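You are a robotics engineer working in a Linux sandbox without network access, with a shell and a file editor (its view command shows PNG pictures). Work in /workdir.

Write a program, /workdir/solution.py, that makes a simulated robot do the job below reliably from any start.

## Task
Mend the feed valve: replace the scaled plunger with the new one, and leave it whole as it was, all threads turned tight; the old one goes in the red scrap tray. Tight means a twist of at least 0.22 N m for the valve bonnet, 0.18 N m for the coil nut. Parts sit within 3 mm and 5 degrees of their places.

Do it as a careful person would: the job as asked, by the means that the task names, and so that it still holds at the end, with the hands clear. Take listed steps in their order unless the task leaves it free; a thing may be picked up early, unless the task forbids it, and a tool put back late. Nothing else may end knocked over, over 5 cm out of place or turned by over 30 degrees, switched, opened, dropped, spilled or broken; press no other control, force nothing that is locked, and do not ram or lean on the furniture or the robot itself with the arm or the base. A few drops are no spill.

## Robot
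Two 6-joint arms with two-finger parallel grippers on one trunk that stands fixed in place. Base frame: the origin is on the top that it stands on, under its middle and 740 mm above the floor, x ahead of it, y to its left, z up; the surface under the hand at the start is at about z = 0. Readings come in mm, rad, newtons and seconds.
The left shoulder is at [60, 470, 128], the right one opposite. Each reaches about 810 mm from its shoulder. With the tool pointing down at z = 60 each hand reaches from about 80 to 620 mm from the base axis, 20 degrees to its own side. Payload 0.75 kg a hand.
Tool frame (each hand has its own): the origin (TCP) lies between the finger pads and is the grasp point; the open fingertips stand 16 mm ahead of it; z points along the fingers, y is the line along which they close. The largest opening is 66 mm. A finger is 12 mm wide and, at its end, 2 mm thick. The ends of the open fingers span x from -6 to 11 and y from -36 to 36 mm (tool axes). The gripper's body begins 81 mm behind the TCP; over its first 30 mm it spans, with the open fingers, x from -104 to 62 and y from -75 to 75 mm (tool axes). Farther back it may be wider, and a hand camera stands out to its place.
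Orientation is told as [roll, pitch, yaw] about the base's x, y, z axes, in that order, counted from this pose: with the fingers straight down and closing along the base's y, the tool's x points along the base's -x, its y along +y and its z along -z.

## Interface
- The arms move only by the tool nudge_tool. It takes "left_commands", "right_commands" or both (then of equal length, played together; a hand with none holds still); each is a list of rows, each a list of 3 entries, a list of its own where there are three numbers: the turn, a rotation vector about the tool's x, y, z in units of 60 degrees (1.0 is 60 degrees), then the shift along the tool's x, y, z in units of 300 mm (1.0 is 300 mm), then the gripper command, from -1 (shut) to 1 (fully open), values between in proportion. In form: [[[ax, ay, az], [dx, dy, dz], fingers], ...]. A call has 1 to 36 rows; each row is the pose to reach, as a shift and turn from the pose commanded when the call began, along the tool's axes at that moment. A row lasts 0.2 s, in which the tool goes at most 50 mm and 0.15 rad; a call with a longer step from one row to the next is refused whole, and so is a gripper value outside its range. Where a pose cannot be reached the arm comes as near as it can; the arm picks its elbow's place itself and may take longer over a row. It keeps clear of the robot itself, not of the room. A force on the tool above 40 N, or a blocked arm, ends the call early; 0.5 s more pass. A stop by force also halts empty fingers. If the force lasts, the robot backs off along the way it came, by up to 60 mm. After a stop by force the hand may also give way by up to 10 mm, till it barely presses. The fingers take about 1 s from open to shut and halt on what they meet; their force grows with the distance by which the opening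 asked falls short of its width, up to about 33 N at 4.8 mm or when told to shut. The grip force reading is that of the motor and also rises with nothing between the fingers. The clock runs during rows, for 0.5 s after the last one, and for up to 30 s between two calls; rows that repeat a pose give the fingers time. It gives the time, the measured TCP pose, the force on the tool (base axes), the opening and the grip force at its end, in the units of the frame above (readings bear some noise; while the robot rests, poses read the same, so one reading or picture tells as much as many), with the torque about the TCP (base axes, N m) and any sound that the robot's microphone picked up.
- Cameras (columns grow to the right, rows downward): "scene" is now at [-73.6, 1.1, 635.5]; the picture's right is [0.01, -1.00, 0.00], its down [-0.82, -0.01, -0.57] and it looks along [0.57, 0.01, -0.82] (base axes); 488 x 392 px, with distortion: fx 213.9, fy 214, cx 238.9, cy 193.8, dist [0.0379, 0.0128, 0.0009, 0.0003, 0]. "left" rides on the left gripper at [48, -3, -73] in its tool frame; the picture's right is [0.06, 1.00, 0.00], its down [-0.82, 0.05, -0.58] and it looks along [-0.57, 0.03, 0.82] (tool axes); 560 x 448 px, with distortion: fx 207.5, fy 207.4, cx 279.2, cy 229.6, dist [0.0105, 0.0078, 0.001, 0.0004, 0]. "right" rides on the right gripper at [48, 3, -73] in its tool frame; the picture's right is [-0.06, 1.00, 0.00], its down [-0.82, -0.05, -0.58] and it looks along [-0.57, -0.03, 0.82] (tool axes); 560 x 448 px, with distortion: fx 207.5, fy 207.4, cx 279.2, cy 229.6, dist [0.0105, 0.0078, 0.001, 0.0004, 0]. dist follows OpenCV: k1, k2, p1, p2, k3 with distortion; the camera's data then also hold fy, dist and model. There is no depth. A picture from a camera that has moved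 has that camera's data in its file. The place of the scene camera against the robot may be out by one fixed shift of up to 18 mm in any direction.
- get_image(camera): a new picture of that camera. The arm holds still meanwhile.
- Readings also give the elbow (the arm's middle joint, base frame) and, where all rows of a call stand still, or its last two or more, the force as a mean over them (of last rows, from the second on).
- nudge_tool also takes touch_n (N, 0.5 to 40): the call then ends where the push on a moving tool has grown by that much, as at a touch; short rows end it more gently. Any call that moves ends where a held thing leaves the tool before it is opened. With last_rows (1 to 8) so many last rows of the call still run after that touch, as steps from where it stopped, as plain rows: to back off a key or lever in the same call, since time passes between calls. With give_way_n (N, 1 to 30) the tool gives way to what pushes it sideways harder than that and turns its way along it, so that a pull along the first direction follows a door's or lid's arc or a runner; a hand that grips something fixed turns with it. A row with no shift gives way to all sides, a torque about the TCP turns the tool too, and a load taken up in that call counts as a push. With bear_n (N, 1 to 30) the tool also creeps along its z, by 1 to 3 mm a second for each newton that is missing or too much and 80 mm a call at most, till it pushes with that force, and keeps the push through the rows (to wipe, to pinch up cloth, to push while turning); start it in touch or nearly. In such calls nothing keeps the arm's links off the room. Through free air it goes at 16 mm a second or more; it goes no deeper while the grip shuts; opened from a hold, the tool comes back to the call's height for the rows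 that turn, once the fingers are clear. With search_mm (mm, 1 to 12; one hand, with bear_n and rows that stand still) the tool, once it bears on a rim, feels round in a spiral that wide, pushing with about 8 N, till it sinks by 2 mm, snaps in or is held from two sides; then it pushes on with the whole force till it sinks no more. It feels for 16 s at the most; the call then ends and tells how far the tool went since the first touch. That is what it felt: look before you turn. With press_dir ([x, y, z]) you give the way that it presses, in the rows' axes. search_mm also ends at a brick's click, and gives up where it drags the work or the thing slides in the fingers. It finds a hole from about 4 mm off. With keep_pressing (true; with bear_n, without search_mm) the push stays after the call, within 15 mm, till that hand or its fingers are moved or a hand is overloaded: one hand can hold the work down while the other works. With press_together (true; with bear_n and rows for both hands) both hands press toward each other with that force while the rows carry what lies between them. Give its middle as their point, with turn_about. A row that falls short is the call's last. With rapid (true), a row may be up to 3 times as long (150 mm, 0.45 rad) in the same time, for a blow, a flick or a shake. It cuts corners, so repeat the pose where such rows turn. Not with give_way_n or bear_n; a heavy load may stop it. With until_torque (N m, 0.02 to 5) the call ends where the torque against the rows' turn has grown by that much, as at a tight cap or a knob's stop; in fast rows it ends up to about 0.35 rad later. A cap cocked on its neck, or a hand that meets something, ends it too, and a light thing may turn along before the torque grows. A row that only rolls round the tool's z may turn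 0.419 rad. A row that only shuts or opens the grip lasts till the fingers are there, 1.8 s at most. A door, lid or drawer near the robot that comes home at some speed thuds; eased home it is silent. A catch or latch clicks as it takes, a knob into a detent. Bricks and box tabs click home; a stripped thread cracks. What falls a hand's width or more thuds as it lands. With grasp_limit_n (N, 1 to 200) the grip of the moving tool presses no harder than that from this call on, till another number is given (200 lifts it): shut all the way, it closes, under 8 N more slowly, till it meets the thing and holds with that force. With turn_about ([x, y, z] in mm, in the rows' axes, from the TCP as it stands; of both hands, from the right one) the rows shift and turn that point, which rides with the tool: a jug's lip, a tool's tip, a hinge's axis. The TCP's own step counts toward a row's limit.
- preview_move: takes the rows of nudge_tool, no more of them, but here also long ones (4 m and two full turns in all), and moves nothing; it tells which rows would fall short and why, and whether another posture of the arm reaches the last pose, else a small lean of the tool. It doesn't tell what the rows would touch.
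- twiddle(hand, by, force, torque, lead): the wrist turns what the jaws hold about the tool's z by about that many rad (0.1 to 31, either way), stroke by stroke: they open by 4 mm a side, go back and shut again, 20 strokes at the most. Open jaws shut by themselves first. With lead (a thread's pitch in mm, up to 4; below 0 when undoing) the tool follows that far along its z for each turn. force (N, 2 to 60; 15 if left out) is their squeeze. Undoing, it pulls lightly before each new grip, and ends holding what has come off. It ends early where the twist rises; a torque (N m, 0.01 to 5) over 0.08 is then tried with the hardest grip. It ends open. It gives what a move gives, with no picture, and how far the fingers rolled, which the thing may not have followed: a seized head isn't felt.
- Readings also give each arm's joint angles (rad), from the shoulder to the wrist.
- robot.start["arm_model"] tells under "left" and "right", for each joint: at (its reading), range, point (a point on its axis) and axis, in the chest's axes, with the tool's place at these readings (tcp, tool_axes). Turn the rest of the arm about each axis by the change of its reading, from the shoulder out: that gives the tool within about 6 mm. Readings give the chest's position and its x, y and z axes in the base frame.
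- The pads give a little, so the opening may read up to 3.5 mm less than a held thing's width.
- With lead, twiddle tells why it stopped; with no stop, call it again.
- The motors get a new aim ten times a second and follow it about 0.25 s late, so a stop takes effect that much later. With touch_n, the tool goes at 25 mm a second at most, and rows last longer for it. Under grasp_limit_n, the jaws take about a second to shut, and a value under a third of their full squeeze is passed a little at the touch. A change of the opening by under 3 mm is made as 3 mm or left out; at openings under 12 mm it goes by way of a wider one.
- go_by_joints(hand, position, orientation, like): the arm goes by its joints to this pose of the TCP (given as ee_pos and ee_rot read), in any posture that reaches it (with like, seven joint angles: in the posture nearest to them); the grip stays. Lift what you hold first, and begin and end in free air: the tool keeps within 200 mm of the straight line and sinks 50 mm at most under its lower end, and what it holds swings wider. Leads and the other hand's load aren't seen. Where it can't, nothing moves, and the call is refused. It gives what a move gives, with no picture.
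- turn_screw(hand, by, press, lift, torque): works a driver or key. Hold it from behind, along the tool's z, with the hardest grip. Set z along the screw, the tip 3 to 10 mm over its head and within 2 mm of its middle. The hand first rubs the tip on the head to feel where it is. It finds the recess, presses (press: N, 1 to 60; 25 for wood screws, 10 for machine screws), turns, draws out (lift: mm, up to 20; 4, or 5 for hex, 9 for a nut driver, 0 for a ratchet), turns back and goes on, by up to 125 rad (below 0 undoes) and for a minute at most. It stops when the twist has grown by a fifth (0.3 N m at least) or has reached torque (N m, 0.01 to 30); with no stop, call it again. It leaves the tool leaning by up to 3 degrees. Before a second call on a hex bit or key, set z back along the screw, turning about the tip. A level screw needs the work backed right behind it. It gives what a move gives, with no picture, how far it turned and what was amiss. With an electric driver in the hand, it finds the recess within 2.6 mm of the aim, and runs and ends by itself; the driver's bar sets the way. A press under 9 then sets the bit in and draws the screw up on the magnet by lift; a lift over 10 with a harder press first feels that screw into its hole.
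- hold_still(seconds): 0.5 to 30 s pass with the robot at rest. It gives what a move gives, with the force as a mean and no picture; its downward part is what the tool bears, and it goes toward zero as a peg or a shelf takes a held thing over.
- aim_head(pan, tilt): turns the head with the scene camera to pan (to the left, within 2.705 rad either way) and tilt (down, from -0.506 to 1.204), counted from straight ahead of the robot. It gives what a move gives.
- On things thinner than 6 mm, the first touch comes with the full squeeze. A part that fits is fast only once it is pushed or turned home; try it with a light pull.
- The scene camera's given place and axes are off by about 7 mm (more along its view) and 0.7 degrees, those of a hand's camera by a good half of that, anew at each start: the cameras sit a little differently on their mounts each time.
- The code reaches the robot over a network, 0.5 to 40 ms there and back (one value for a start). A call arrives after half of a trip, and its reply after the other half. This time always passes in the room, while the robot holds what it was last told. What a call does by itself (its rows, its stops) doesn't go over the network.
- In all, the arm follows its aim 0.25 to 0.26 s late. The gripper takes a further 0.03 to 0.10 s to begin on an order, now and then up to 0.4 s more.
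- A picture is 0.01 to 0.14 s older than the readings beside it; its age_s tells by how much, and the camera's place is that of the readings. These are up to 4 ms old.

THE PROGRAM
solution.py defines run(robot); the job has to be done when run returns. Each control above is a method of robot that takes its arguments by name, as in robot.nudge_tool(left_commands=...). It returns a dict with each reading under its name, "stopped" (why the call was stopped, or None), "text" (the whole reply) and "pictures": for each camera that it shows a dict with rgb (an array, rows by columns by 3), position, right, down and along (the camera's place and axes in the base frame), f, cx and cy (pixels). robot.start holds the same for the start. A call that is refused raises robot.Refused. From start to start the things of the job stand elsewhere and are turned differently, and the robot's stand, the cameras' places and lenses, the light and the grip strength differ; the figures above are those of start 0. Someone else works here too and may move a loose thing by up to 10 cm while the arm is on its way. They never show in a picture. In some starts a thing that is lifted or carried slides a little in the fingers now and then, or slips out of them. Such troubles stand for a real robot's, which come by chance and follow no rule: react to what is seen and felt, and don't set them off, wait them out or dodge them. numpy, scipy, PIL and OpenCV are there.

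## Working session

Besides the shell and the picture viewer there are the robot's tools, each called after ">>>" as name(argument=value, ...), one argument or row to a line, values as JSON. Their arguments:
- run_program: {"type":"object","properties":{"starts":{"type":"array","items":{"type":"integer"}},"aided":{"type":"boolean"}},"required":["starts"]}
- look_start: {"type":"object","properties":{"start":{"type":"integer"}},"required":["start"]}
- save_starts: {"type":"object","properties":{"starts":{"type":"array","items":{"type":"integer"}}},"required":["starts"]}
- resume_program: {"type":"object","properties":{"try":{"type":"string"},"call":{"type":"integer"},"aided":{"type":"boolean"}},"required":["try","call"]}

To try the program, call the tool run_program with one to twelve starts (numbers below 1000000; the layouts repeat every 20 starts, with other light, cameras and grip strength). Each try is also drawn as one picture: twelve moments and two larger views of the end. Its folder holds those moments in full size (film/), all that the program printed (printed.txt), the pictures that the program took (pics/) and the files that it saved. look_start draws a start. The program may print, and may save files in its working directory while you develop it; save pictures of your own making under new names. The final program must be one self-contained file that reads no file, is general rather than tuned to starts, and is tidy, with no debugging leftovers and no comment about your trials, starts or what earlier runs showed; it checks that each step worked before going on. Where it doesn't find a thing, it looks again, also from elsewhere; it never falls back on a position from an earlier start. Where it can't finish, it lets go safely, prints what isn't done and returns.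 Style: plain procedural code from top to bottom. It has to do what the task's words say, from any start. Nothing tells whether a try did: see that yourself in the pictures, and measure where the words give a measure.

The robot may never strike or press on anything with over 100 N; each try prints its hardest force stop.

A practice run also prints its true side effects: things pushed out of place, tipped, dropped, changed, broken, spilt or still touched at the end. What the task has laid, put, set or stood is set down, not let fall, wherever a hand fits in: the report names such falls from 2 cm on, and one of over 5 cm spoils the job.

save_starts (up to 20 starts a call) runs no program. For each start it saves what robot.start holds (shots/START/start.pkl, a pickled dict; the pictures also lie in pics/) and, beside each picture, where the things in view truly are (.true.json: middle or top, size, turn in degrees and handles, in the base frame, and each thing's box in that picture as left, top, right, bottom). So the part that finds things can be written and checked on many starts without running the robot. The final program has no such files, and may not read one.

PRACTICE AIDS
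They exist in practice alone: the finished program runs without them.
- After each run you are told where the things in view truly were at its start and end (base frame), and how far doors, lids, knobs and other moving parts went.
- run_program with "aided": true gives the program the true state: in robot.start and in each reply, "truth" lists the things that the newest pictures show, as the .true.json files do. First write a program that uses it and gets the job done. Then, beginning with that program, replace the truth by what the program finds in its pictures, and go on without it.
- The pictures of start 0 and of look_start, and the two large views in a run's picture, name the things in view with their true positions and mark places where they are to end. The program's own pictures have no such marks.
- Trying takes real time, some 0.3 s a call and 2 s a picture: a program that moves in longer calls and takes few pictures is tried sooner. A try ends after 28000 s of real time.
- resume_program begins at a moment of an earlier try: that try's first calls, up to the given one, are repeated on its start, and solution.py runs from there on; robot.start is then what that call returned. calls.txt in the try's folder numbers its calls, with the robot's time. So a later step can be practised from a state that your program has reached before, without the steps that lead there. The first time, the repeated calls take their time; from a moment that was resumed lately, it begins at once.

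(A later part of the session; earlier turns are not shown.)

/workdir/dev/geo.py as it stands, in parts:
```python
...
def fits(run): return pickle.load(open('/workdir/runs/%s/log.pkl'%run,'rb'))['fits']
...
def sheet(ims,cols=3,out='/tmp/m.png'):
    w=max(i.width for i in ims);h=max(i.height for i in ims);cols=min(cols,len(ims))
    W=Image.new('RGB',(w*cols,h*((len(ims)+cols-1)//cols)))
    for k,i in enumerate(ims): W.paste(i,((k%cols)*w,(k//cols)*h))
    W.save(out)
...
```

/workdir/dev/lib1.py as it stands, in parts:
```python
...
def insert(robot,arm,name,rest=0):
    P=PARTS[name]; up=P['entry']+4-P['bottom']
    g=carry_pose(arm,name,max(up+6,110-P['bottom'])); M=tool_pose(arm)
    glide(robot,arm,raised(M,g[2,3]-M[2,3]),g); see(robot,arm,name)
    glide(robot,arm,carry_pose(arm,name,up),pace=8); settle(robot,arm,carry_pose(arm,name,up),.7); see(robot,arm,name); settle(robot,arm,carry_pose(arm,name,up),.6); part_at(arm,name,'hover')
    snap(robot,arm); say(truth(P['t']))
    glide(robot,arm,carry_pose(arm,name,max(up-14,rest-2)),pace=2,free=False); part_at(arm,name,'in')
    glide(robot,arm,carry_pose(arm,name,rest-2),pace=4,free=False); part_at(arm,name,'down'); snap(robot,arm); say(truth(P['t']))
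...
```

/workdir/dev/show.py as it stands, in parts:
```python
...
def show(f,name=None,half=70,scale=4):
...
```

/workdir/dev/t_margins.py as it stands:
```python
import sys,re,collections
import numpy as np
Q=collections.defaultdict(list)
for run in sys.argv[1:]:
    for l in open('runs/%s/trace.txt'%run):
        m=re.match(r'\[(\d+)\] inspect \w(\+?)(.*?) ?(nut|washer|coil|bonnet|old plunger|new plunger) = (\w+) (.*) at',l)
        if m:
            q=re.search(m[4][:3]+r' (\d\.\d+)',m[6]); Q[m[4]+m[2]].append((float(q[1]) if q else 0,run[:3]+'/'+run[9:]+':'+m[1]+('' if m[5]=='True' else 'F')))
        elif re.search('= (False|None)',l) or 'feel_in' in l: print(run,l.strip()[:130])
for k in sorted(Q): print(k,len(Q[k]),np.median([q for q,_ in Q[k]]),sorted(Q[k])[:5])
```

>>> run_program(
  starts=[49,50,51,52,53,54,55,56,57,58,59,60],
)

```text
start 49: the program ran to its end; ended at 779 s after 502 calls; force stops 0; side effects: none; picture: runs/054_start49/film.png
truly, at the start (base frame, mm): new plunger middle [306.0, -119.0, 38.0], turned 107.0 degrees; valve coil middle [360.0, -20.0, 101.0], turned -90.0 degrees; coil washer middle [355.0, -20.0, 126.0], turned -90.0 degrees; valve bonnet middle [355.0, -20.0, 102.0], turned -90.0 degrees; coil nut middle [355.0, -20.0, 137.0], turned -90.0 degrees; red scrap tray top [405.0, 190.0, 16.0], turned -180.0 degrees; feed valve body middle [355.0, -20.0, 43.0], turned -90.0 degrees; red scrap tray middle [405.0, 190.0, 26.0], turned -90.0 degrees; valve kit board middle [355.0, -20.0, 14.0], turned -90.0 degrees; valve leaflet middle [639.0, 191.0, 133.0], turned -90.0 degrees; red plug middle [224.0, 438.0, 7.0], turned -90.0 degrees; red lead middle [381.0, 451.0, 3.0]; red plug middle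 [224.0, 462.0, 7.0], turned -90.0 degrees; yellow plug middle [224.0, 485.0, 7.0], turned -90.0 degrees; yellow lead middle [381.0, 498.0, 3.0]; yellow plug middle [224.0, 509.0, 7.0], turned -90.0 degrees
truly, at the end (base frame, mm): valve coil middle [359.0, -20.0, 101.0], turned -91.0 degrees; coil washer middle [354.0, -20.0, 126.0], turned -97.0 degrees; valve bonnet middle [355.0, -20.0, 102.0], turned -12.0 degrees; coil nut middle [355.0, -20.0, 137.0], turned 90.0 degrees; scaled plunger middle [406.0, 190.0, 42.0], turned -89.0 degrees; red scrap tray top [405.0, 190.0, 16.0], turned -180.0 degrees; red plug middle [224.0, 438.0, 7.0], turned -90.0 degrees; red plug middle [224.0, 462.0, 7.0], turned -90.0 degrees; red scrap tray middle [405.0, 190.0, 26.0], turned -90.0 degrees; yellow plug middle [224.0, 485.0, 7.0], turned -90.0 degrees; red lead middle [381.0, 451.0, 3.0]; yellow plug middle [224.0, 509.0, 7.0], turned -90.0 degrees; blue work t-shirt middle [358.0, -558.0, 48.0], its own corners (two of the hem, then the upper outer ends) [[349.0, -465.0, 9.0], [377.0, -568.0, 6.0], [228.0, -477.0, 16.0], [417.0, -489.0, 5.0]], the middle of its top edge [326.0, -667.0, 9.0], 12% lying open; green plug middle [224.0, 532.0, 7.0], turned -90.0 degrees; white laundry tote middle [335.0, -566.0, 38.0], turned -180.0 degrees; yellow lead middle [381.0, 498.0, 3.0]
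bonnet: twist 0.54 N m, 0.0 mm above its place
nut: twist 0.38 N m, 0.0 mm above its place
The valve is mended.

start 50: the program ran to its end; ended at 739 s after 444 calls; force stops 0; side effects: none; picture: runs/054_start50/film.png
truly, at the start (base frame, mm): new plunger middle [276.0, -230.0, 38.0], turned 124.0 degrees; valve coil middle [360.0, -20.0, 101.0], turned -90.0 degrees; coil washer middle [355.0, -20.0, 126.0], turned -90.0 degrees; valve bonnet middle [355.0, -20.0, 102.0], turned -90.0 degrees; coil nut middle [355.0, -20.0, 137.0], turned -90.0 degrees; red scrap tray top [405.0, 190.0, 16.0], turned -180.0 degrees; red scrap tray middle [405.0, 190.0, 26.0], turned -90.0 degrees; feed valve body middle [355.0, -20.0, 43.0], turned -90.0 degrees; valve kit board middle [355.0, -20.0, 14.0], turned -90.0 degrees; valve leaflet middle [644.0, 158.0, 133.0], turned -90.0 degrees; red plug middle [224.0, 438.0, 7.0], turned -90.0 degrees; red lead middle [381.0, 450.0, 3.0]
truly, at the end (base frame, mm): valve coil middle [359.0, -20.0, 101.0], turned -91.0 degrees; coil washer middle [356.0, -20.0, 126.0], turned -95.0 degrees; valve bonnet middle [355.0, -20.0, 102.0], turned 16.0 degrees; coil nut middle [355.0, -20.0, 137.0], turned 86.0 degrees; scaled plunger middle [406.0, 189.0, 42.0], turned -88.0 degrees; red scrap tray top [406.0, 189.0, 16.0], turned 180.0 degrees; red plug middle [224.0, 438.0, 7.0], turned -90.0 degrees; red scrap tray middle [406.0, 189.0, 26.0], turned -90.0 degrees; red plug middle [224.0, 462.0, 7.0], turned -90.0 degrees; yellow plug middle [224.0, 485.0, 7.0], turned -90.0 degrees; blue work t-shirt middle [358.0, -558.0, 48.0], its own corners (two of the hem, then the upper outer ends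) [[349.0, -465.0, 9.0], [377.0, -569.0, 6.0], [228.0, -478.0, 16.0], [417.0, -489.0, 5.0]], the middle of its top edge [325.0, -667.0, 9.0], 12% lying open; red lead middle [381.0, 450.0, 3.0]; yellow plug middle [224.0, 509.0, 7.0], turned -90.0 degrees; white laundry tote middle [335.0, -566.0, 38.0], turned -180.0 degrees; green plug middle [224.0, 532.0, 7.0], turned -90.0 degrees; yellow lead middle [381.0, 498.0, 3.0]
bonnet: twist 0.51 N m, 0.0 mm above its place
nut: twist 0.39 N m, 0.0 mm above its place
The valve is mended.

start 51: the program ran to its end; ended at 741 s after 484 calls; force stops 0; side effects: none; picture: runs/054_start51/film.png
truly, at the start (base frame, mm): new plunger middle [324.0, -271.0, 38.0], turned -117.0 degrees; valve coil middle [360.0, -20.0, 101.0], turned -90.0 degrees; coil washer middle [355.0, -20.0, 126.0], turned -90.0 degrees; valve bonnet middle [355.0, -20.0, 102.0], turned -90.0 degrees; coil nut middle [355.0, -20.0, 137.0], turned -90.0 degrees; red scrap tray top [405.0, 190.0, 16.0], turned -180.0 degrees; feed valve body middle [355.0, -20.0, 43.0], turned -90.0 degrees; valve kit board middle [355.0, -20.0, 14.0], turned -90.0 degrees; red scrap tray middle [405.0, 190.0, 26.0], turned -90.0 degrees; valve leaflet middle [643.0, 187.0, 133.0], turned -89.0 degrees; red plug middle [224.0, 438.0, 7.0], turned -90.0 degrees
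truly, at the end (base frame, mm): valve coil middle [360.0, -20.0, 101.0], turned -91.0 degrees; coil washer middle [355.0, -21.0, 126.0], turned -95.0 degrees; valve bonnet middle [355.0, -20.0, 102.0], turned 17.0 degrees; coil nut middle [355.0, -20.0, 137.0], turned -12.0 degrees; scaled plunger middle [407.0, 191.0, 42.0], turned -88.0 degrees; red scrap tray top [406.0, 189.0, 16.0], turned -180.0 degrees; red plug middle [224.0, 438.0, 7.0], turned -90.0 degrees; red plug middle [224.0, 462.0, 7.0], turned -90.0 degrees; yellow plug middle [224.0, 485.0, 7.0], turned -90.0 degrees; red scrap tray middle [406.0, 189.0, 26.0], turned -90.0 degrees; yellow plug middle [224.0, 509.0, 7.0], turned -90.0 degrees; red lead middle [381.0, 451.0, 3.0]; green plug middle [224.0, 532.0, 7.0], turned -90.0 degrees; blue work t-shirt middle [358.0, -558.0, 48.0], its own corners (two of the hem, then the upper outer ends) [[349.0, -465.0, 9.0], [377.0, -568.0, 6.0], [228.0, -477.0, 16.0], [417.0, -489.0, 5.0]], the middle of its top edge [326.0, -667.0, 9.0], 12% lying open; yellow lead middle [381.0, 498.0, 3.0]; green plug middle [224.0, 556.0, 7.0], turned -90.0 degrees
bonnet: twist 0.54 N m, 0.0 mm above its place
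nut: twist 0.41 N m, 0.0 mm above its place
The valve is mended.

start 52: the program ran to its end; ended at 773 s after 489 calls; force stops 0; side effects: none; picture: runs/054_start52/film.png
truly, at the start (base frame, mm): new plunger middle [237.0, -194.0, 38.0], turned 10.0 degrees; valve coil middle [360.0, -20.0, 101.0], turned -90.0 degrees; coil washer middle [355.0, -20.0, 126.0], turned -90.0 degrees; valve bonnet middle [355.0, -20.0, 102.0], turned -90.0 degrees; coil nut middle [355.0, -20.0, 137.0], turned -90.0 degrees; red scrap tray top [405.0, 190.0, 16.0], turned -180.0 degrees; red scrap tray middle [405.0, 190.0, 26.0], turned -90.0 degrees; feed valve body middle [355.0, -20.0, 43.0], turned -90.0 degrees; valve kit board middle [355.0, -20.0, 14.0], turned -90.0 degrees; valve leaflet middle [644.0, 183.0, 133.0], turned -90.0 degrees; red plug middle [224.0, 438.0, 7.0], turned -90.0 degrees; red lead middle [381.0, 451.0, 3.0]; red plug middle [224.0, 462.0, 7.0], turned -90.0 degrees
truly, at the end (base frame, mm): valve coil middle [359.0, -19.0, 101.0], turned -91.0 degrees; coil washer middle [355.0, -20.0, 126.0], turned -96.0 degrees; valve bonnet middle [355.0, -20.0, 102.0], turned 15.0 degrees; coil nut middle [355.0, -20.0, 137.0], turned 70.0 degrees; scaled plunger middle [406.0, 189.0, 42.0], turned -88.0 degrees; red scrap tray top [406.0, 190.0, 16.0], turned -180.0 degrees; red plug middle [224.0, 438.0, 7.0], turned -90.0 degrees; red plug middle [224.0, 462.0, 7.0], turned -90.0 degrees; yellow plug middle [224.0, 485.0, 7.0], turned -90.0 degrees; yellow plug middle [224.0, 509.0, 7.0], turned -90.0 degrees; red lead middle [381.0, 451.0, 3.0]; red scrap tray middle [406.0, 190.0, 26.0], turned -90.0 degrees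; green plug middle [224.0, 532.0, 7.0], turned -90.0 degrees; yellow lead middle [381.0, 498.0, 3.0]; green plug middle [224.0, 556.0, 7.0], turned -90.0 degrees; blue plug middle [224.0, 579.0, 7.0], turned -90.0 degrees
bonnet: twist 0.67 N m, 0.0 mm above its place
nut: twist 0.39 N m, 0.0 mm above its place
The valve is mended.

start 53: the program ran to its end; ended at 888 s after 556 calls; force stops 0; side effects: none; picture: runs/054_start53/film.png
truly, at the start (base frame, mm): new plunger middle [267.0, -120.0, 38.0], turned -152.0 degrees; valve coil middle [360.0, -20.0, 101.0], turned -90.0 degrees; coil washer middle [355.0, -20.0, 126.0], turned -90.0 degrees; valve bonnet middle [355.0, -20.0, 102.0], turned -90.0 degrees; coil nut middle [355.0, -20.0, 137.0], turned -90.0 degrees; red scrap tray top [405.0, 190.0, 16.0], turned -180.0 degrees; red scrap tray middle [405.0, 190.0, 26.0], turned -90.0 degrees; feed valve body middle [355.0, -20.0, 43.0], turned -90.0 degrees; valve kit board middle [355.0, -20.0, 14.0], turned -90.0 degrees; valve leaflet middle [637.0, 195.0, 133.0], turned -90.0 degrees; red plug middle [224.0, 438.0, 7.0], turned -90.0 degrees; red lead middle [381.0, 450.0, 3.0]; red plug middle [224.0, 462.0, 7.0], turned -90.0 degrees
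truly, at the end (base frame, mm): valve coil middle [360.0, -20.0, 101.0], turned -91.0 degrees; coil washer middle [356.0, -20.0, 126.0], turned -96.0 degrees; valve bonnet middle [355.0, -20.0, 102.0], turned 15.0 degrees; coil nut middle [355.0, -20.0, 137.0], turned 83.0 degrees; scaled plunger middle [406.0, 190.0, 42.0], turned -90.0 degrees; red scrap tray top [406.0, 190.0, 16.0], turned 180.0 degrees; red plug middle [224.0, 438.0, 7.0], turned -90.0 degrees; red scrap tray middle [406.0, 190.0, 26.0], turned -90.0 degrees; red plug middle [224.0, 462.0, 7.0], turned -90.0 degrees; red lead middle [381.0, 450.0, 3.0]; yellow plug middle [224.0, 485.0, 7.0], turned -90.0 degrees; blue work t-shirt middle [358.0, -558.0, 48.0], its own corners (two of the hem, then the upper outer ends) [[349.0, -465.0, 9.0], [377.0, -569.0, 6.0], [228.0, -478.0, 16.0], [417.0, -489.0, 5.0]], the middle of its top edge [325.0, -667.0, 9.0], 12% lying open; yellow plug middle [224.0, 509.0, 7.0], turned -90.0 degrees; yellow lead middle [381.0, 498.0, 3.0]; white laundry tote middle [335.0, -566.0, 38.0], turned -180.0 degrees; green plug middle [224.0, 532.0, 7.0], turned -90.0 degrees
  [234] STOPPED stopped in row 5 (right hand): the held thing left the tool; the commanded pose is now the measured one
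the new plunger has slipped out; looking for it
  [260] STOPPED stopped in row 5 (right hand): the held thing left the tool; the commanded pose is now the measured one
the new plunger has slipped out; looking for it
bonnet: twist 0.53 N m, 0.0 mm above its place
nut: twist 0.43 N m, 0.0 mm above its place
The valve is mended.

start 54: the program ran to its end; ended at 736 s after 466 calls; force stops 0; side effects: none; picture: runs/054_start54/film.png
truly, at the start (base frame, mm): new plunger middle [269.0, -181.0, 38.0], turned 12.0 degrees; valve coil middle [360.0, -20.0, 101.0], turned -90.0 degrees; coil washer middle [355.0, -20.0, 126.0], turned -90.0 degrees; valve bonnet middle [355.0, -20.0, 102.0], turned -90.0 degrees; coil nut middle [355.0, -20.0, 137.0], turned -90.0 degrees; red scrap tray top [405.0, 190.0, 16.0], turned -180.0 degrees; feed valve body middle [355.0, -20.0, 43.0], turned -90.0 degrees; valve kit board middle [355.0, -20.0, 14.0], turned -90.0 degrees; red scrap tray middle [405.0, 190.0, 26.0], turned -90.0 degrees; valve leaflet middle [645.0, 225.0, 133.0], turned -89.0 degrees
truly, at the end (base frame, mm): valve coil middle [360.0, -20.0, 101.0], turned -91.0 degrees; coil washer middle [356.0, -20.0, 126.0], turned -87.0 degrees; valve bonnet middle [355.0, -20.0, 102.0], turned 15.0 degrees; coil nut middle [355.0, -20.0, 137.0], turned 77.0 degrees; scaled plunger middle [406.0, 190.0, 42.0], turned -90.0 degrees; red scrap tray top [406.0, 190.0, 16.0], turned 180.0 degrees; red plug middle [224.0, 438.0, 7.0], turned -90.0 degrees; red plug middle [224.0, 462.0, 7.0], turned -90.0 degrees; red scrap tray middle [406.0, 190.0, 26.0], turned -90.0 degrees; yellow plug middle [224.0, 485.0, 7.0], turned -90.0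 degrees; blue work t-shirt middle [358.0, -558.0, 48.0], its own corners (two of the hem, then the upper outer ends) [[349.0, -465.0, 9.0], [377.0, -569.0, 6.0], [228.0, -478.0, 16.0], [417.0, -489.0, 5.0]], the middle of its top edge [325.0, -667.0, 9.0], 12% lying open; yellow plug middle [224.0, 509.0, 7.0], turned -90.0 degrees; red lead middle [381.0, 450.0, 3.0]; white laundry tote middle [335.0, -566.0, 38.0], turned -180.0 degrees; green plug middle [224.0, 532.0, 7.0], turned -90.0 degrees; yellow lead middle [381.0, 498.0, 3.0]
bonnet: twist 0.64 N m, 0.0 mm above its place
nut: twist 0.41 N m, 0.0 mm above its place
The valve is mended.

start 55: the program ran to its end; ended at 774 s after 494 calls; force stops 0; side effects: none; picture: runs/054_start55/film.png
truly, at the start (base frame, mm): new plunger middle [234.0, -204.0, 38.0], turned -115.0 degrees; valve coil middle [360.0, -20.0, 101.0], turned -90.0 degrees; coil washer middle [355.0, -20.0, 126.0], turned -90.0 degrees; valve bonnet middle [355.0, -20.0, 102.0], turned -90.0 degrees; coil nut middle [355.0, -20.0, 137.0], turned -90.0 degrees; red scrap tray top [405.0, 190.0, 16.0], turned -180.0 degrees; feed valve body middle [355.0, -20.0, 43.0], turned -90.0 degrees; valve kit board middle [355.0, -20.0, 14.0], turned -90.0 degrees; red scrap tray middle [405.0, 190.0, 26.0], turned -90.0 degrees; valve leaflet middle [637.0, 195.0, 133.0], turned -90.0 degrees
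truly, at the end (base frame, mm): valve coil middle [359.0, -20.0, 101.0], turned -91.0 degrees; coil washer middle [355.0, -20.0, 126.0], turned -98.0 degrees; valve bonnet middle [355.0, -20.0, 102.0], turned -44.0 degrees; coil nut middle [355.0, -20.0, 137.0], turned 73.0 degrees; scaled plunger middle [405.0, 190.0, 42.0], turned -90.0 degrees; red scrap tray top [405.0, 190.0, 16.0], turned -180.0 degrees; red plug middle [224.0, 438.0, 7.0], turned -90.0 degrees; red plug middle [224.0, 462.0, 7.0], turned -90.0 degrees; yellow plug middle [224.0, 485.0, 7.0], turned -90.0 degrees; red scrap tray middle [405.0, 190.0, 26.0], turned -90.0 degrees; yellow plug middle [224.0, 509.0, 7.0], turned -90.0 degrees; red lead middle [381.0, 450.0, 3.0]; green plug middle [224.0, 532.0, 7.0], turned -90.0 degrees; blue work t-shirt middle [358.0, -558.0, 48.0], its own corners (two of the hem, then the upper outer ends) [[349.0, -465.0, 9.0], [377.0, -569.0, 6.0], [228.0, -478.0, 16.0], [417.0, -489.0, 5.0]], the middle of its top edge [325.0, -667.0, 9.0], 12% lying open; green plug middle [224.0, 556.0, 7.0], turned -90.0 degrees; white laundry tote middle [335.0, -566.0, 38.0], turned -180.0 degrees
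bonnet: twist 0.51 N m, 0.0 mm above its place
  [382] STOPPED stopped in row 7 (right hand): the held thing left the tool; the commanded pose is now the measured one
the nut has slipped out; looking for it
nut: twist 0.38 N m, 0.0 mm above its place
The valve is mended.

start 56: the program ran to its end; ended at 777 s after 505 calls; force stops 0; side effects: none; picture: runs/054_start56/film.png
truly, at the start (base frame, mm): new plunger middle [309.0, -280.0, 38.0], turned -71.0 degrees; valve coil middle [360.0, -20.0, 101.0], turned -90.0 degrees; coil washer middle [355.0, -20.0, 126.0], turned -90.0 degrees; valve bonnet middle [355.0, -20.0, 102.0], turned -90.0 degrees; coil nut middle [355.0, -20.0, 137.0], turned -90.0 degrees; red scrap tray top [405.0, 190.0, 16.0], turned -180.0 degrees; feed valve body middle [355.0, -20.0, 43.0], turned -90.0 degrees; red scrap tray middle [405.0, 190.0, 26.0], turned -90.0 degrees; valve kit board middle [355.0, -20.0, 14.0], turned -90.0 degrees; valve leaflet middle [648.0, 191.0, 133.0], turned -90.0 degrees; red lead middle [381.0, 450.0, 3.0]; red plug middle [224.0, 438.0, 7.0], turned -90.0 degrees; red plug middle [224.0, 462.0, 7.0], turned -90.0 degrees
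truly, at the end (base frame, mm): valve coil middle [359.0, -20.0, 101.0], turned -91.0 degrees; coil washer middle [355.0, -21.0, 126.0], turned -98.0 degrees; valve bonnet middle [355.0, -20.0, 102.0], turned -122.0 degrees; coil nut middle [355.0, -20.0, 137.0], turned 70.0 degrees; scaled plunger middle [407.0, 191.0, 42.0], turned -88.0 degrees; red scrap tray top [406.0, 190.0, 16.0], turned 180.0 degrees; red plug middle [224.0, 438.0, 7.0], turned -90.0 degrees; red plug middle [224.0, 462.0, 7.0], turned -90.0 degrees; red scrap tray middle [406.0, 190.0, 26.0], turned -90.0 degrees; yellow plug middle [224.0, 485.0, 7.0], turned -90.0 degrees; yellow plug middle [224.0, 509.0, 7.0], turned -90.0 degrees; red lead middle [381.0, 450.0, 3.0]; blue work t-shirt middle [358.0, -558.0, 48.0], its own corners (two of the hem, then the upper outer ends) [[349.0, -465.0, 9.0], [377.0, -569.0, 6.0], [228.0, -478.0, 16.0], [417.0, -489.0, 5.0]], the middle of its top edge [325.0, -667.0, 9.0], 12% lying open; green plug middle [224.0, 532.0, 7.0], turned -90.0 degrees; yellow lead middle [381.0, 498.0, 3.0]; white laundry tote middle [335.0, -566.0, 38.0], turned -180.0 degrees
bonnet: twist 0.73 N m, 0.0 mm above its place
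nut: twist 0.39 N m, 0.0 mm above its place
The valve is mended.

start 57: the program ran to its end; ended at 762 s after 484 calls; force stops 0; side effects: none; picture: runs/054_start57/film.png
truly, at the start (base frame, mm): new plunger middle [275.0, -202.0, 38.0], turned -17.0 degrees; valve coil middle [360.0, -20.0, 101.0], turned -90.0 degrees; coil washer middle [355.0, -20.0, 126.0], turned -90.0 degrees; valve bonnet middle [355.0, -20.0, 102.0], turned -90.0 degrees; coil nut middle [355.0, -20.0, 137.0], turned -90.0 degrees; red scrap tray top [405.0, 190.0, 16.0], turned -180.0 degrees; feed valve body middle [355.0, -20.0, 43.0], turned -90.0 degrees; valve kit board middle [355.0, -20.0, 14.0], turned -90.0 degrees; red scrap tray middle [405.0, 190.0, 26.0], turned -90.0 degrees; valve leaflet middle [637.0, 195.0, 133.0], turned -90.0 degrees; red plug middle [224.0, 438.0, 7.0], turned -90.0 degrees
truly, at the end (base frame, mm): valve coil middle [360.0, -19.0, 101.0], turned -91.0 degrees; coil washer middle [355.0, -19.0, 126.0], turned -96.0 degrees; valve bonnet middle [355.0, -20.0, 102.0], turned 18.0 degrees; coil nut middle [355.0, -20.0, 137.0], turned 72.0 degrees; scaled plunger middle [406.0, 189.0, 42.0], turned -88.0 degrees; red scrap tray top [405.0, 190.0, 16.0], turned -180.0 degrees; red plug middle [224.0, 438.0, 7.0], turned -90.0 degrees; red plug middle [224.0, 462.0, 7.0], turned -90.0 degrees; yellow plug middle [224.0, 485.0, 7.0], turned -90.0 degrees; yellow plug middle [224.0, 509.0, 7.0], turned -90.0 degrees; red lead middle [381.0, 451.0, 3.0]; red scrap tray middle [405.0, 190.0, 26.0], turned -90.0 degrees; green plug middle [224.0, 532.0, 7.0], turned -90.0 degrees; yellow lead middle [381.0, 498.0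, 3.0]; green plug middle [224.0, 556.0, 7.0], turned -90.0 degrees; blue work t-shirt middle [358.0, -558.0, 48.0], its own corners (two of the hem, then the upper outer ends) [[349.0, -465.0, 9.0], [377.0, -568.0, 6.0], [228.0, -477.0, 16.0], [417.0, -489.0, 5.0]], the middle of its top edge [326.0, -667.0, 9.0], 12% lying open
bonnet: twist 0.62 N m, 0.0 mm above its place
nut: twist 0.40 N m, 0.0 mm above its place
The valve is mended.

start 58: the program ran to its end; ended at 768 s after 484 calls; force stops 0; side effects: none; picture: runs/054_start58/film.png
truly, at the start (base frame, mm): new plunger middle [326.0, -185.0, 38.0], turned -114.0 degrees; valve coil middle [360.0, 80.0, 101.0], turned -90.0 degrees; coil washer middle [355.0, 80.0, 126.0], turned -90.0 degrees; valve bonnet middle [355.0, 80.0, 102.0], turned -90.0 degrees; coil nut middle [355.0, 80.0, 137.0], turned -90.0 degrees; red scrap tray top [405.0, 290.0, 16.0], turned -180.0 degrees; red scrap tray middle [405.0, 290.0, 26.0], turned -90.0 degrees; feed valve body middle [355.0, 80.0, 43.0], turned -90.0 degrees; valve kit board middle [355.0, 80.0, 14.0], turned -90.0 degrees; valve leaflet middle [637.0, 295.0, 133.0], turned -90.0 degrees; red plug middle [224.0, 538.0, 7.0], turned -90.0 degrees; red lead middle [381.0, 550.0, 3.0]; red plug middle [224.0, 562.0, 7.0], turned -90.0 degrees; yellow plug middle [224.0, 585.0, 7.0], turned -90.0 degrees; yellow lead middle [381.0, 598.0, 3.0]; yellow plug middle [224.0, 609.0, 7.0], turned -90.0 degrees
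truly, at the end (base frame, mm): valve coil middle [360.0, 80.0, 101.0], turned -91.0 degrees; coil washer middle [355.0, 80.0, 126.0], turned -97.0 degrees; valve bonnet middle [355.0, 80.0, 102.0], turned -44.0 degrees; coil nut middle [355.0, 80.0, 137.0], turned 94.0 degrees; scaled plunger middle [405.0, 291.0, 42.0], turned -90.0 degrees; red scrap tray top [407.0, 294.0, 16.0], turned -180.0 degrees; blue work t-shirt middle [358.0, -458.0, 48.0], its own corners (two of the hem, then the upper outer ends) [[349.0, -365.0, 9.0], [377.0, -469.0, 6.0], [228.0, -378.0, 16.0], [417.0, -389.0, 5.0]], the middle of its top edge [325.0, -567.0, 9.0], 12% lying open; red scrap tray middle [407.0, 294.0, 26.0], turned -90.0 degrees; white laundry tote middle [335.0, -466.0, 38.0], turned -180.0 degrees; feed valve body middle [355.0, 80.0, 43.0], turned -91.0 degrees; red plug middle [224.0, 538.0, 7.0], turned -90.0 degrees; valve kit board middle [355.0, 80.0, 14.0], turned -90.0 degrees; red plug middle [224.0, 562.0, 7.0], turned -90.0 degrees; yellow plug middle [224.0, 585.0, 7.0], turned -90.0 degrees; red lead middle [381.0, 550.0, 3.0]; yellow plug middle [224.0, 609.0, 7.0], turned -90.0 degrees
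  [176] STOPPED stopped in row 10 (left hand): the held thing left the tool; the commanded pose is now the measured one
the bonnet has slipped out; looking for it
bonnet: twist 0.66 N m, 0.0 mm above its place
nut: twist 0.38 N m, 0.0 mm above its place
The valve is mended.

start 59: the program ran to its end; ended at 838 s after 536 calls; force stops 0; side effects: none; picture: runs/054_start59/film.png
truly, at the start (base frame, mm): new plunger middle [284.0, -179.0, 38.0], turned -109.0 degrees; valve coil middle [360.0, -20.0, 101.0], turned -90.0 degrees; coil washer middle [355.0, -20.0, 126.0], turned -90.0 degrees; valve bonnet middle [355.0, -20.0, 102.0], turned -90.0 degrees; coil nut middle [355.0, -20.0, 137.0], turned -90.0 degrees; red scrap tray top [405.0, 190.0, 16.0], turned -180.0 degrees; red scrap tray middle [405.0, 190.0, 26.0], turned -90.0 degrees; feed valve body middle [355.0, -20.0, 43.0], turned -90.0 degrees; valve kit board middle [355.0, -20.0, 14.0], turned -90.0 degrees; valve leaflet middle [647.0, 160.0, 133.0], turned -90.0 degrees; red plug middle [224.0, 438.0, 7.0], turned -90.0 degrees; red lead middle [381.0, 451.0, 3.0]; red plug middle [224.0, 462.0, 7.0], turned -90.0 degrees
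truly, at the end (base frame, mm): valve coil middle [360.0, -19.0, 101.0], turned -91.0 degrees; coil washer middle [356.0, -19.0, 126.0], turned -94.0 degrees; valve bonnet middle [355.0, -20.0, 102.0], turned 16.0 degrees; coil nut middle [355.0, -20.0, 137.0], turned 20.0 degrees; scaled plunger middle [405.0, 189.0, 42.0], turned -89.0 degrees; red scrap tray top [406.0, 190.0, 16.0], turned -180.0 degrees; red plug middle [224.0, 438.0, 7.0], turned -90.0 degrees; red plug middle [224.0, 462.0, 7.0], turned -90.0 degrees; yellow plug middle [224.0, 485.0, 7.0], turned -90.0 degrees; red scrap tray middle [406.0, 190.0, 26.0], turned -90.0 degrees; yellow plug middle [224.0, 509.0, 7.0], turned -90.0 degrees; red lead middle [381.0, 451.0, 3.0]; green plug middle [224.0, 532.0, 7.0], turned -90.0 degrees; blue work t-shirt middle [358.0, -558.0, 48.0], its own corners (two of the hem, then the upper outer ends) [[349.0, -465.0, 9.0], [377.0, -568.0, 6.0], [228.0, -477.0, 16.0], [417.0, -489.0, 5.0]], the middle of its top edge [326.0, -667.0, 9.0], 12% lying open; yellow lead middle [381.0, 498.0, 3.0]; green plug middle [224.0, 556.0, 7.0], turned -90.0 degrees
  [253] STOPPED stopped in row 5 (right hand): the held thing left the tool; the commanded pose is now the measured one
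the bonnet has slipped out; looking for it
bonnet: twist 0.52 N m, 0.0 mm above its place
  [398] STOPPED stopped in row 2 (right hand): it sank and bears again, or is held from two sides; the commanded pose is now the measured one
nut: twist 0.43 N m, 0.0 mm above its place
The valve is mended.

start 60: the program ran to its end; ended at 733 s after 453 calls; force stops 0; side effects: none; picture: runs/054_start60/film.png
truly, at the start (base frame, mm): new plunger middle [271.0, -237.0, 38.0], turned 171.0 degrees; valve coil middle [360.0, -20.0, 101.0], turned -90.0 degrees; coil washer middle [355.0, -20.0, 126.0], turned -90.0 degrees; valve bonnet middle [355.0, -20.0, 102.0], turned -90.0 degrees; coil nut middle [355.0, -20.0, 137.0], turned -90.0 degrees; red scrap tray top [405.0, 190.0, 16.0], turned -180.0 degrees; feed valve body middle [355.0, -20.0, 43.0], turned -90.0 degrees; valve kit board middle [355.0, -20.0, 14.0], turned -90.0 degrees; red scrap tray middle [405.0, 190.0, 26.0], turned -90.0 degrees; valve leaflet middle [643.0, 209.0, 133.0], turned -89.0 degrees
truly, at the end (base frame, mm): valve coil middle [360.0, -20.0, 101.0], turned -91.0 degrees; coil washer middle [355.0, -20.0, 126.0], turned -90.0 degrees; valve bonnet middle [355.0, -20.0, 102.0], turned 17.0 degrees; coil nut middle [355.0, -20.0, 137.0], turned 88.0 degrees; scaled plunger middle [405.0, 191.0, 42.0], turned -88.0 degrees; red scrap tray top [406.0, 190.0, 16.0], turned -180.0 degrees; red plug middle [224.0, 438.0, 7.0], turned -90.0 degrees; red plug middle [224.0, 462.0, 7.0], turned -90.0 degrees; yellow plug middle [224.0, 485.0, 7.0], turned -90.0 degrees; yellow plug middle [224.0, 509.0, 7.0], turned -90.0 degrees; red scrap tray middle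 [406.0, 190.0, 26.0], turned -90.0 degrees; red lead middle [381.0, 451.0, 3.0]; green plug middle [224.0, 532.0, 7.0], turned -90.0 degrees; green plug middle [224.0, 556.0, 7.0], turned -90.0 degrees; blue work t-shirt middle [358.0, -558.0, 48.0], its own corners (two of the hem, then the upper outer ends) [[349.0, -465.0, 9.0], [377.0, -568.0, 6.0], [228.0, -477.0, 16.0], [417.0, -489.0, 5.0]], the middle of its top edge [326.0, -667.0, 9.0], 12% lying open; yellow lead middle [381.0, 498.0, 3.0]
bonnet: twist 0.56 N m, 0.0 mm above its place
nut: twist 0.38 N m, 0.0 mm above its place
The valve is mended.
```

```bash
cd /workdir; tail -3 solution.py; python3 dev/t_margins.py $(cd runs; ls -d 053* 054*) | cut -c1-200
```

```text
_run=run
run=traced(_run)
STEPS=[(a,b,globals()[c.__name__],d) for a,b,c,d in STEPS]
054_start50 [377] lower_in r+nut = False at [  0.2   0.5 143.8] tilt [-0.2 -0.5] inhand [ 3.1 -0.2  1. ]
054_start50 [378] > feel_in r+nut
054_start53 [286] take_bearings r = False boa 1.00
054_start58 [269] settle r+new plunger = False [ 0.7  0.2 -0. ]
054_start59 [396] lower_in r+coil = False at [  0.3   1.7 118.5] tilt [-0.7 -1.2] inhand [ 3.5 -0.   0.6]
054_start59 [397] > feel_in r+coil
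bonnet 66 0.765 [(0.64, '054/59:143'), (0.65, '054/56:150'), (0.67, '054/56:148'), (0.67, '054/59:145'), (0.68, '054/51:182')]
bonnet+ 110 0.83 [(0.66, '054/60:172'), (0.67, '054/59:269'), (0.67, '054/60:179'), (0.68, '054/54:181'), (0.69, '054/56:254')]
coil 52 0.97 [(0.74, '054/58:375'), (0.76, '054/58:118'), (0.84, '054/52:350'), (0.85, '054/53:451'), (0.89, '053/45:346')]
coil+ 105 0.98 [(0.91, '054/59:129'), (0.92, '054/51:138'), (0.93, '054/59:400'), (0.94, '054/49:155'), (0.94, '054/54:132')]
new plunger 28 0.715 [(0.59, '053/45:215'), (0.61, '053/45:237'), (0.62, '054/53:257'), (0.62, '054/53:305'), (0.62, '054/56:220')]
new plunger+ 73 0.8 [(0.55, '054/51:231'), (0.56, '053/45:217'), (0.6, '054/54:222'), (0.64, '054/53:290'), (0.65, '054/56:225')]
nut 66 0.94 [(0.84, '054/59:438'), (0.84, '054/60:451'), (0.85, '054/50:31'), (0.86, '054/58:30'), (0.86, '054/59:30')]
nut+ 108 0.96 [(0.81, '054/59:443'), (0.86, '054/54:97'), (0.87, '054/56:104'), (0.87, '054/56:395'), (0.87, '054/59:99')]
old plunger 39 0.78 [(0.46, '053/45:191'), (0.54, '054/60:187'), (0.63, '054/59:194'), (0.64, '053/45:195'), (0.65, '053/45:209')]
old plunger+ 39 0.71 [(0.58, '053/45:197'), (0.61, '054/49:238'), (0.61, '054/49:241'), (0.61, '054/60:191'), (0.62, '054/60:194')]
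washer 52 0.98 [(0.84, '053/45:368'), (0.86, '054/56:386'), (0.89, '054/49:383'), (0.89, '054/51:370'), (0.89, '054/53:456')]
washer+ 104 1.0 [(0.84, '054/51:117'), (0.86, '054/56:116'), (0.88, '054/49:139'), (0.88, '054/57:125'), (0.89, '053/45:118')]
```

```bash
cd /workdir; awk -F'[][]' '$2>=168 && $2<=215' runs/054_start58/trace.txt | cut -c1-170; echo; awk -F'[][]' '$2>=226 && $2<=300' runs/054_start53/trace.txt | cut -c1-170
```

```text
[168] inspect l bonnet = True boa 0.56 bod 0.71 bon 0.77 at [-0.4  0.5 64.4] tilt [-0.  0.]
[168] check_on_valve l bonnet = 6.4100073128630015 
[170] settle l = True [-0.   0.2 -0.4]
[172] inspect l+bonnet bonnet = True boa 0.55 bod 0.74 bon 0.78 at [-1.4  0.9 65.3] tilt [0.2 0.2] inhand [ 3.6  0.3 -0.3]
[172] take_hold l bonnet = True 41.1
[175] inspect l+bonnet bonnet = True boa 0.59 bod 0.76 bon 0.82 at [ -0.8   1.3 118.8] tilt [ 0.5 -0.5] inhand [ 3.5  0.3 -0.4]
[175] > park l+bonnet
[177] > find_again l bonnet
[178] > retrieve l bonnet
[178] > search l bonnet
[180] take_bearings l = True boa 0.73 bod 0.75
[180] make_out l bonnet = True boa 0.74 bod 0.75 bon 0.73 k1 yaw 85 mid [-17.5  96.4  35.1] ax [ 0.09  0.96 -0.26]
[180] > pick_up_fallen l bonnet
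[181] axes yaw 1.48 lean 0.00
[184] take_bearings l = True boa 0.97 bod 0.90
[184] make_out l bonnet = True boa 0.97 bod 0.85 bon 0.69 k1 yaw 86 mid [-17.5  96.4  35.2] ax [ 0.07  0.96 -0.26]
[186] make_out l bonnet = True boa 0.94 bon 0.78 k1 yaw 86 mid [-17.4  96.5  35.1] ax [ 0.07  0.96 -0.26]
[187] settle l = True [0.6 0.  0.6]
[189] inspect l+bonnet bonnet = True boa 0.92 bon 0.80 at [-18.9  86.3  38.2] tilt [ 3.8 55.2] inhand [24.3  0.2  3.6]
[189] take_hold l bonnet = True 19.8
[189] > park l+bonnet
[192] is_bare l+bonnet = True [-15. 330.]
[192] > set_down l+bonnet
[194] inspect l+bonnet bonnet = True boa 1.00 bon 0.88 at [-26.4 330.6  52.2] tilt [55.2  0.2] inhand [24.3  0.2  3.7]
[198] > find_again l bonnet
[199] > retrieve l bonnet
[199] > search l bonnet
[201] take_bearings l = True boa 0.95
[201] make_out l bonnet = True boa 0.93 bon 0.73 k1 yaw 0 mid [-13.7 333.   35.1] ax [ 0.97  0.   -0.26]
[201] > pick_up_fallen l bonnet
[202] axes yaw 0.00 lean -0.63
[204] take_bearings l = True boa 1.00
[204] make_out l bonnet = True boa 1.00 bon 0.70 k1 yaw -2 mid [-13.4 333.4  35.2] ax [ 0.97 -0.03 -0.26]
[206] make_out l bonnet = True boa 1.00 bon 0.66 k1 yaw -1 mid [-13.6 333.   35.2] ax [ 0.97 -0.01 -0.26]
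[207] settle l = True [-0.5 -0.2  0.6]
[209] inspect l+bonnet bonnet = True boa 1.00 bon 0.70 at [-23.2 333.2  37.5] tilt [55.3 -1. ] inhand [24.5 -0.1 17.2]
[209] take_hold l bonnet = True 19.8
[209] > park l+bonnet
[211] is_bare l+bonnet = True [-45. 195.]
[211] > set_down l+bonnet
[213] inspect l+bonnet bonnet = True boa 0.99 bon 0.83 at [-46.5 196.5  24.8] tilt [0.4 0.1] inhand [24.4  0.1 17.3]

[226] > pick_up r new plunger
[229] spot r new plunger = True boa 0.89 bod 0.84 new 0.60 at [ -87.8 -100.2   12. ] tilt [-0.  0.]
[231] inspect r new plunger = True boa 0.85 bod 0.87 new 0.69 at [ -87.6 -100.    12. ] tilt [-0.  0.]
[231] settle r = True [0.1 0.  0.2]
[233] inspect r+new plunger new plunger = True boa 0.83 bod 0.86 new 0.77 at [ -87.6 -100.2   12. ] tilt [ 0.  -0.1] inhand [ 2.9 -0.3 -0.2]
[233] take_hold r new plunger = True 12.5
[233] > install r+new plunger
[233] > put_on r+new plunger
[235] > find_again r new plunger
[236] > retrieve r new plunger
[236] > search r new plunger
[238] take_bearings r = True boa 0.92 bod 0.92
[238] make_out r new plunger = True boa 0.91 bod 0.92 new 0.77 k0 yaw 58 mid [ -85.8 -100.5   38.3] ax [-0.12  0.03  0.99]
[238] > pick_up_fallen r new plunger
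[239] axes yaw -0.00 lean 0.00
[241] take_bearings r = True boa 0.86 bod 0.91
[241] make_out r new plunger = True boa 0.86 bod 0.91 new 0.49 k0 yaw 58 mid [ -87.8 -100.1   38.5] ax [-0.  0.  1.]
[242] settle r = True [-0.2 -0.7 -0.3]
[244] inspect r+new plunger new plunger = True boa 0.31 new 0.69 at [ -87.4 -100.9   12.1] tilt [ 0. -0.] inhand [ 2.9 -0.5 -4. ]
[244] take_hold r new plunger = True 12.5
[244] > park r+new plunger
[246] is_bare r+new plunger = True [ 120. -135.]
[246] > set_down r+new plunger
[248] inspect r+new plunger new plunger = True boa 1.00 new 0.79 at [ 121.9 -135.3   25.8] tilt [-0.  -0.1] inhand [ 2.9 -0.4 -4.4]
[252] > pick_up r new plunger
[255] spot r new plunger = True boa 0.81 new 0.60 at [ 120.  -135.5   12. ] tilt [-0.  0.]
[257] inspect r new plunger = True boa 1.00 new 0.62 at [ 120.3 -136.6   12. ] tilt [-0.  0.]
[257] settle r = True [ 0.4 -0.7  1.2]
[259] inspect r+new plunger new plunger = True boa 0.87 new 0.69 at [ 120.3 -136.1   12.1] tilt [-0.   0.2] inhand [ 4.3 -0.2 -1.3]
[259] take_hold r new plunger = True 12.7
[259] > install r+new plunger
[259] > put_on r+new plunger
[261] > find_again r new plunger
[262] > retrieve r new plunger
[262] > search r new plunger
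[264] take_bearings r = True boa 1.00
[264] make_out r new plunger = True boa 1.00 k1 yaw 118 mid [ 107.2 -104.2   18.8] ax [-0.47  0.88  0.  ]
[264] > pick_up_fallen r new plunger
[265] axes yaw 2.06 lean 0.00
[267] take_bearings r = True boa 0.87 bod 0.85
[267] make_out r new plunger = True boa 0.87 bod 0.85 k1 yaw 118 mid [ 107.  -105.5   18.8] ax [-0.46  0.89  0.  ]
[270] settle r = True [-0.1  0.1  0. ]
[272] inspect r+new plunger new plunger = True boa 0.90 new 0.70 at [ 119.5 -128.5   19.7] tilt [-26.4  50.8] inhand [-10.2  -0.1   9.7]
[272] take_hold r new plunger = True 12.5
[272] > park r+new plunger
[274] is_bare r+new plunger = True [ 120. -150.]
[274] > set_down r+new plunger
[276] inspect r+new plunger new plunger = True boa 1.00 new 0.68 at [ 120.4 -177.7   32.9] tilt [-0.2 57.3] inhand [-10.3  -0.1   9.7]
[280] > find_again r new plunger
[281] > retrieve r new plunger
[281] > search r new plunger
[283] take_bearings r = True boa 1.00
[283] make_out r new plunger = True boa 1.00 k1 yaw 91 mid [ 123.6 -152.2   18.8] ax [-0.01  1.    0.  ]
[283] > pick_up_fallen r new plunger
[284] axes yaw 1.58 lean -0.63
[286] take_bearings r = False boa 1.00
[286] make_out r new plunger = True boa 1.00 k1 yaw 89 mid [ 123.9 -152.2   18.8] ax [0.01 1.   0.  ]
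[288] settle r = True [-0.4  0.4 -0.5]
[290] inspect r+new plunger new plunger = True boa 1.00 new 0.64 at [ 123.2 -178.1   18.5] tilt [ 0.1 57.3] inhand [-8.1 -0.3  3.8]
[290] take_hold r new plunger = True 12.7
[290] > park r+new plunger
[293] is_bare r+new plunger = True [ 105. -180.]
[293] > set_down r+new plunger
[295] inspect r+new plunger new plunger = True boa 0.97 new 0.82 at [ 104.8 -179.1   27.7] tilt [ 0.  -0.3] inhand [-8.3 -0.2  3.7]
[299] > pick_up r new plunger
```

```bash
cd /workdir; awk -F'[][]' '$2>=299 && $2<=330' runs/054_start53/trace.txt | cut -c1-150; cat > /tmp/t.py <<'E'
import sys; sys.path.insert(0,'/workdir/dev')
from show import *
F=fits('054_start53'); ims=[]
ns=[f['n'] for f in F if 'new plunger' in f['quality'] and 300<f['n']<335]
for n in (231,286,290,ns[1],ns[-1]):
    f=[f for f in F if f['n']==n][-1]
    ims.append(show(f,'new plunger',65,2)[1])
sheet(ims,5)
E
python3 /tmp/t.py; awk -F'[][]' '$2>=255 && $2<=280' runs/054_start58/trace.txt | cut -c1-150
```

```text
[299] > pick_up r new plunger
[303] spot r new plunger = True boa 0.84 bod 0.94 new 0.54 at [ 105.  -180.7   12. ] tilt [0. 0.]
[305] inspect r new plunger = True boa 0.96 new 0.62 at [ 105.2 -180.9   12. ] tilt [-0.  0.]
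[305] settle r = True [ 0.1  0.7 -0.2]
[307] inspect r+new plunger new plunger = True boa 1.00 new 0.75 at [ 105.5 -181.8   12.1] tilt [-0.1 -0. ] inhand [ 4.2 -0.3  0. ]
[307] take_hold r new plunger = True 12.7
[307] > install r+new plunger
[307] > put_on r+new plunger
[309] inspect r+new plunger new plunger = True boa 0.88 bod 0.80 new 0.93 at [ 106.2 -181.8  119.4] tilt [-0.3  0.1] inhand [ 4.2 -0.2  0.1]
[311] inspect r+new plunger new plunger = True boa 0.76 bod 0.78 new 0.79 at [ -1.1  -0.5 115.2] tilt [0.1 0.2] inhand [ 4.4 -0.3  1.4]
[315] settle r+new plunger = True [-0.4  0.6 -0.1]
[316] inspect r+new plunger new plunger = True boa 0.72 bod 0.78 new 0.86 at [-0.8 -0.9 77.9] tilt [0.1 0.2] inhand [ 4.4 -0.2  1.4]
[322] settle r+new plunger = True [-0.3  0.1 -0.3]
[324] lower_in r+new plunger = True at [ 0.1 -0.5 58.6] tilt [-0.1  0.1] inhand [ 4.4 -0.2  1.4]
[325] inspect r+new plunger new plunger = True boa 0.70 bod 0.82 new 0.94 at [ 0.1 -0.2 58.5] tilt [-0.1  0.1] inhand [ 4.4 -0.3  1.4]
[329] inspect r new plunger = True boa 0.77 bod 0.81 new 0.76 at [-0.3 -0.3 58.5] tilt [ 0.2 -0.6]
[329] check_on_valve r new plunger = 0.0 
[329] > pick_up r bonnet
[256] settle r+new plunger = True [-0.   1.   1.6]
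[257] inspect r+new plunger new plunger = True boa 0.75 bod 0.83 new 0.86 at [-1.2 -0.5 75.9] tilt [-0.   0.3] inhand [ 3.7 -0.2  0.7]
[269] settle r+new plunger = False [ 0.7  0.2 -0. ]
[271] lower_in r+new plunger = True at [ 1.   2.3 58.6] tilt [-0.3 -0.6] inhand [ 3.7 -0.2  0.7]
[272] inspect r+new plunger new plunger = True boa 0.70 bod 0.82 new 0.91 at [ 0.6  2.  58.4] tilt [-0.3 -0.5] inhand [ 3.8 -0.2  0.6]
[276] inspect r new plunger = True boa 0.77 bod 0.79 new 0.86 at [-0.6  0.5 58.6] tilt [0.1 0.5]
[276] check_on_valve r new plunger = 0.0 
[277] > pick_up l bonnet
[280] spot l bonnet = True boa 0.94 bod 0.82 bon 0.82 at [-46.  196.5  12. ] tilt [0. 0.]Traceback (most recent call last):
  File "/tmp/t.py", line 6, in <module>
    f=[f for f in F if f['n']==n][-1]
      ~~~~~~~~~~~~~~~~~~~~~~~~~~~^^^^
IndexError: list index out of range
```

View /tmp/m.png

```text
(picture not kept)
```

```bash
cd /workdir; sed -i 's/for n in (231,286,290,ns\[1\],ns\[-1\])/for n in (231,290,305,329)/' /tmp/t.py; python3 /tmp/t.py
```

```text
(no output)
```

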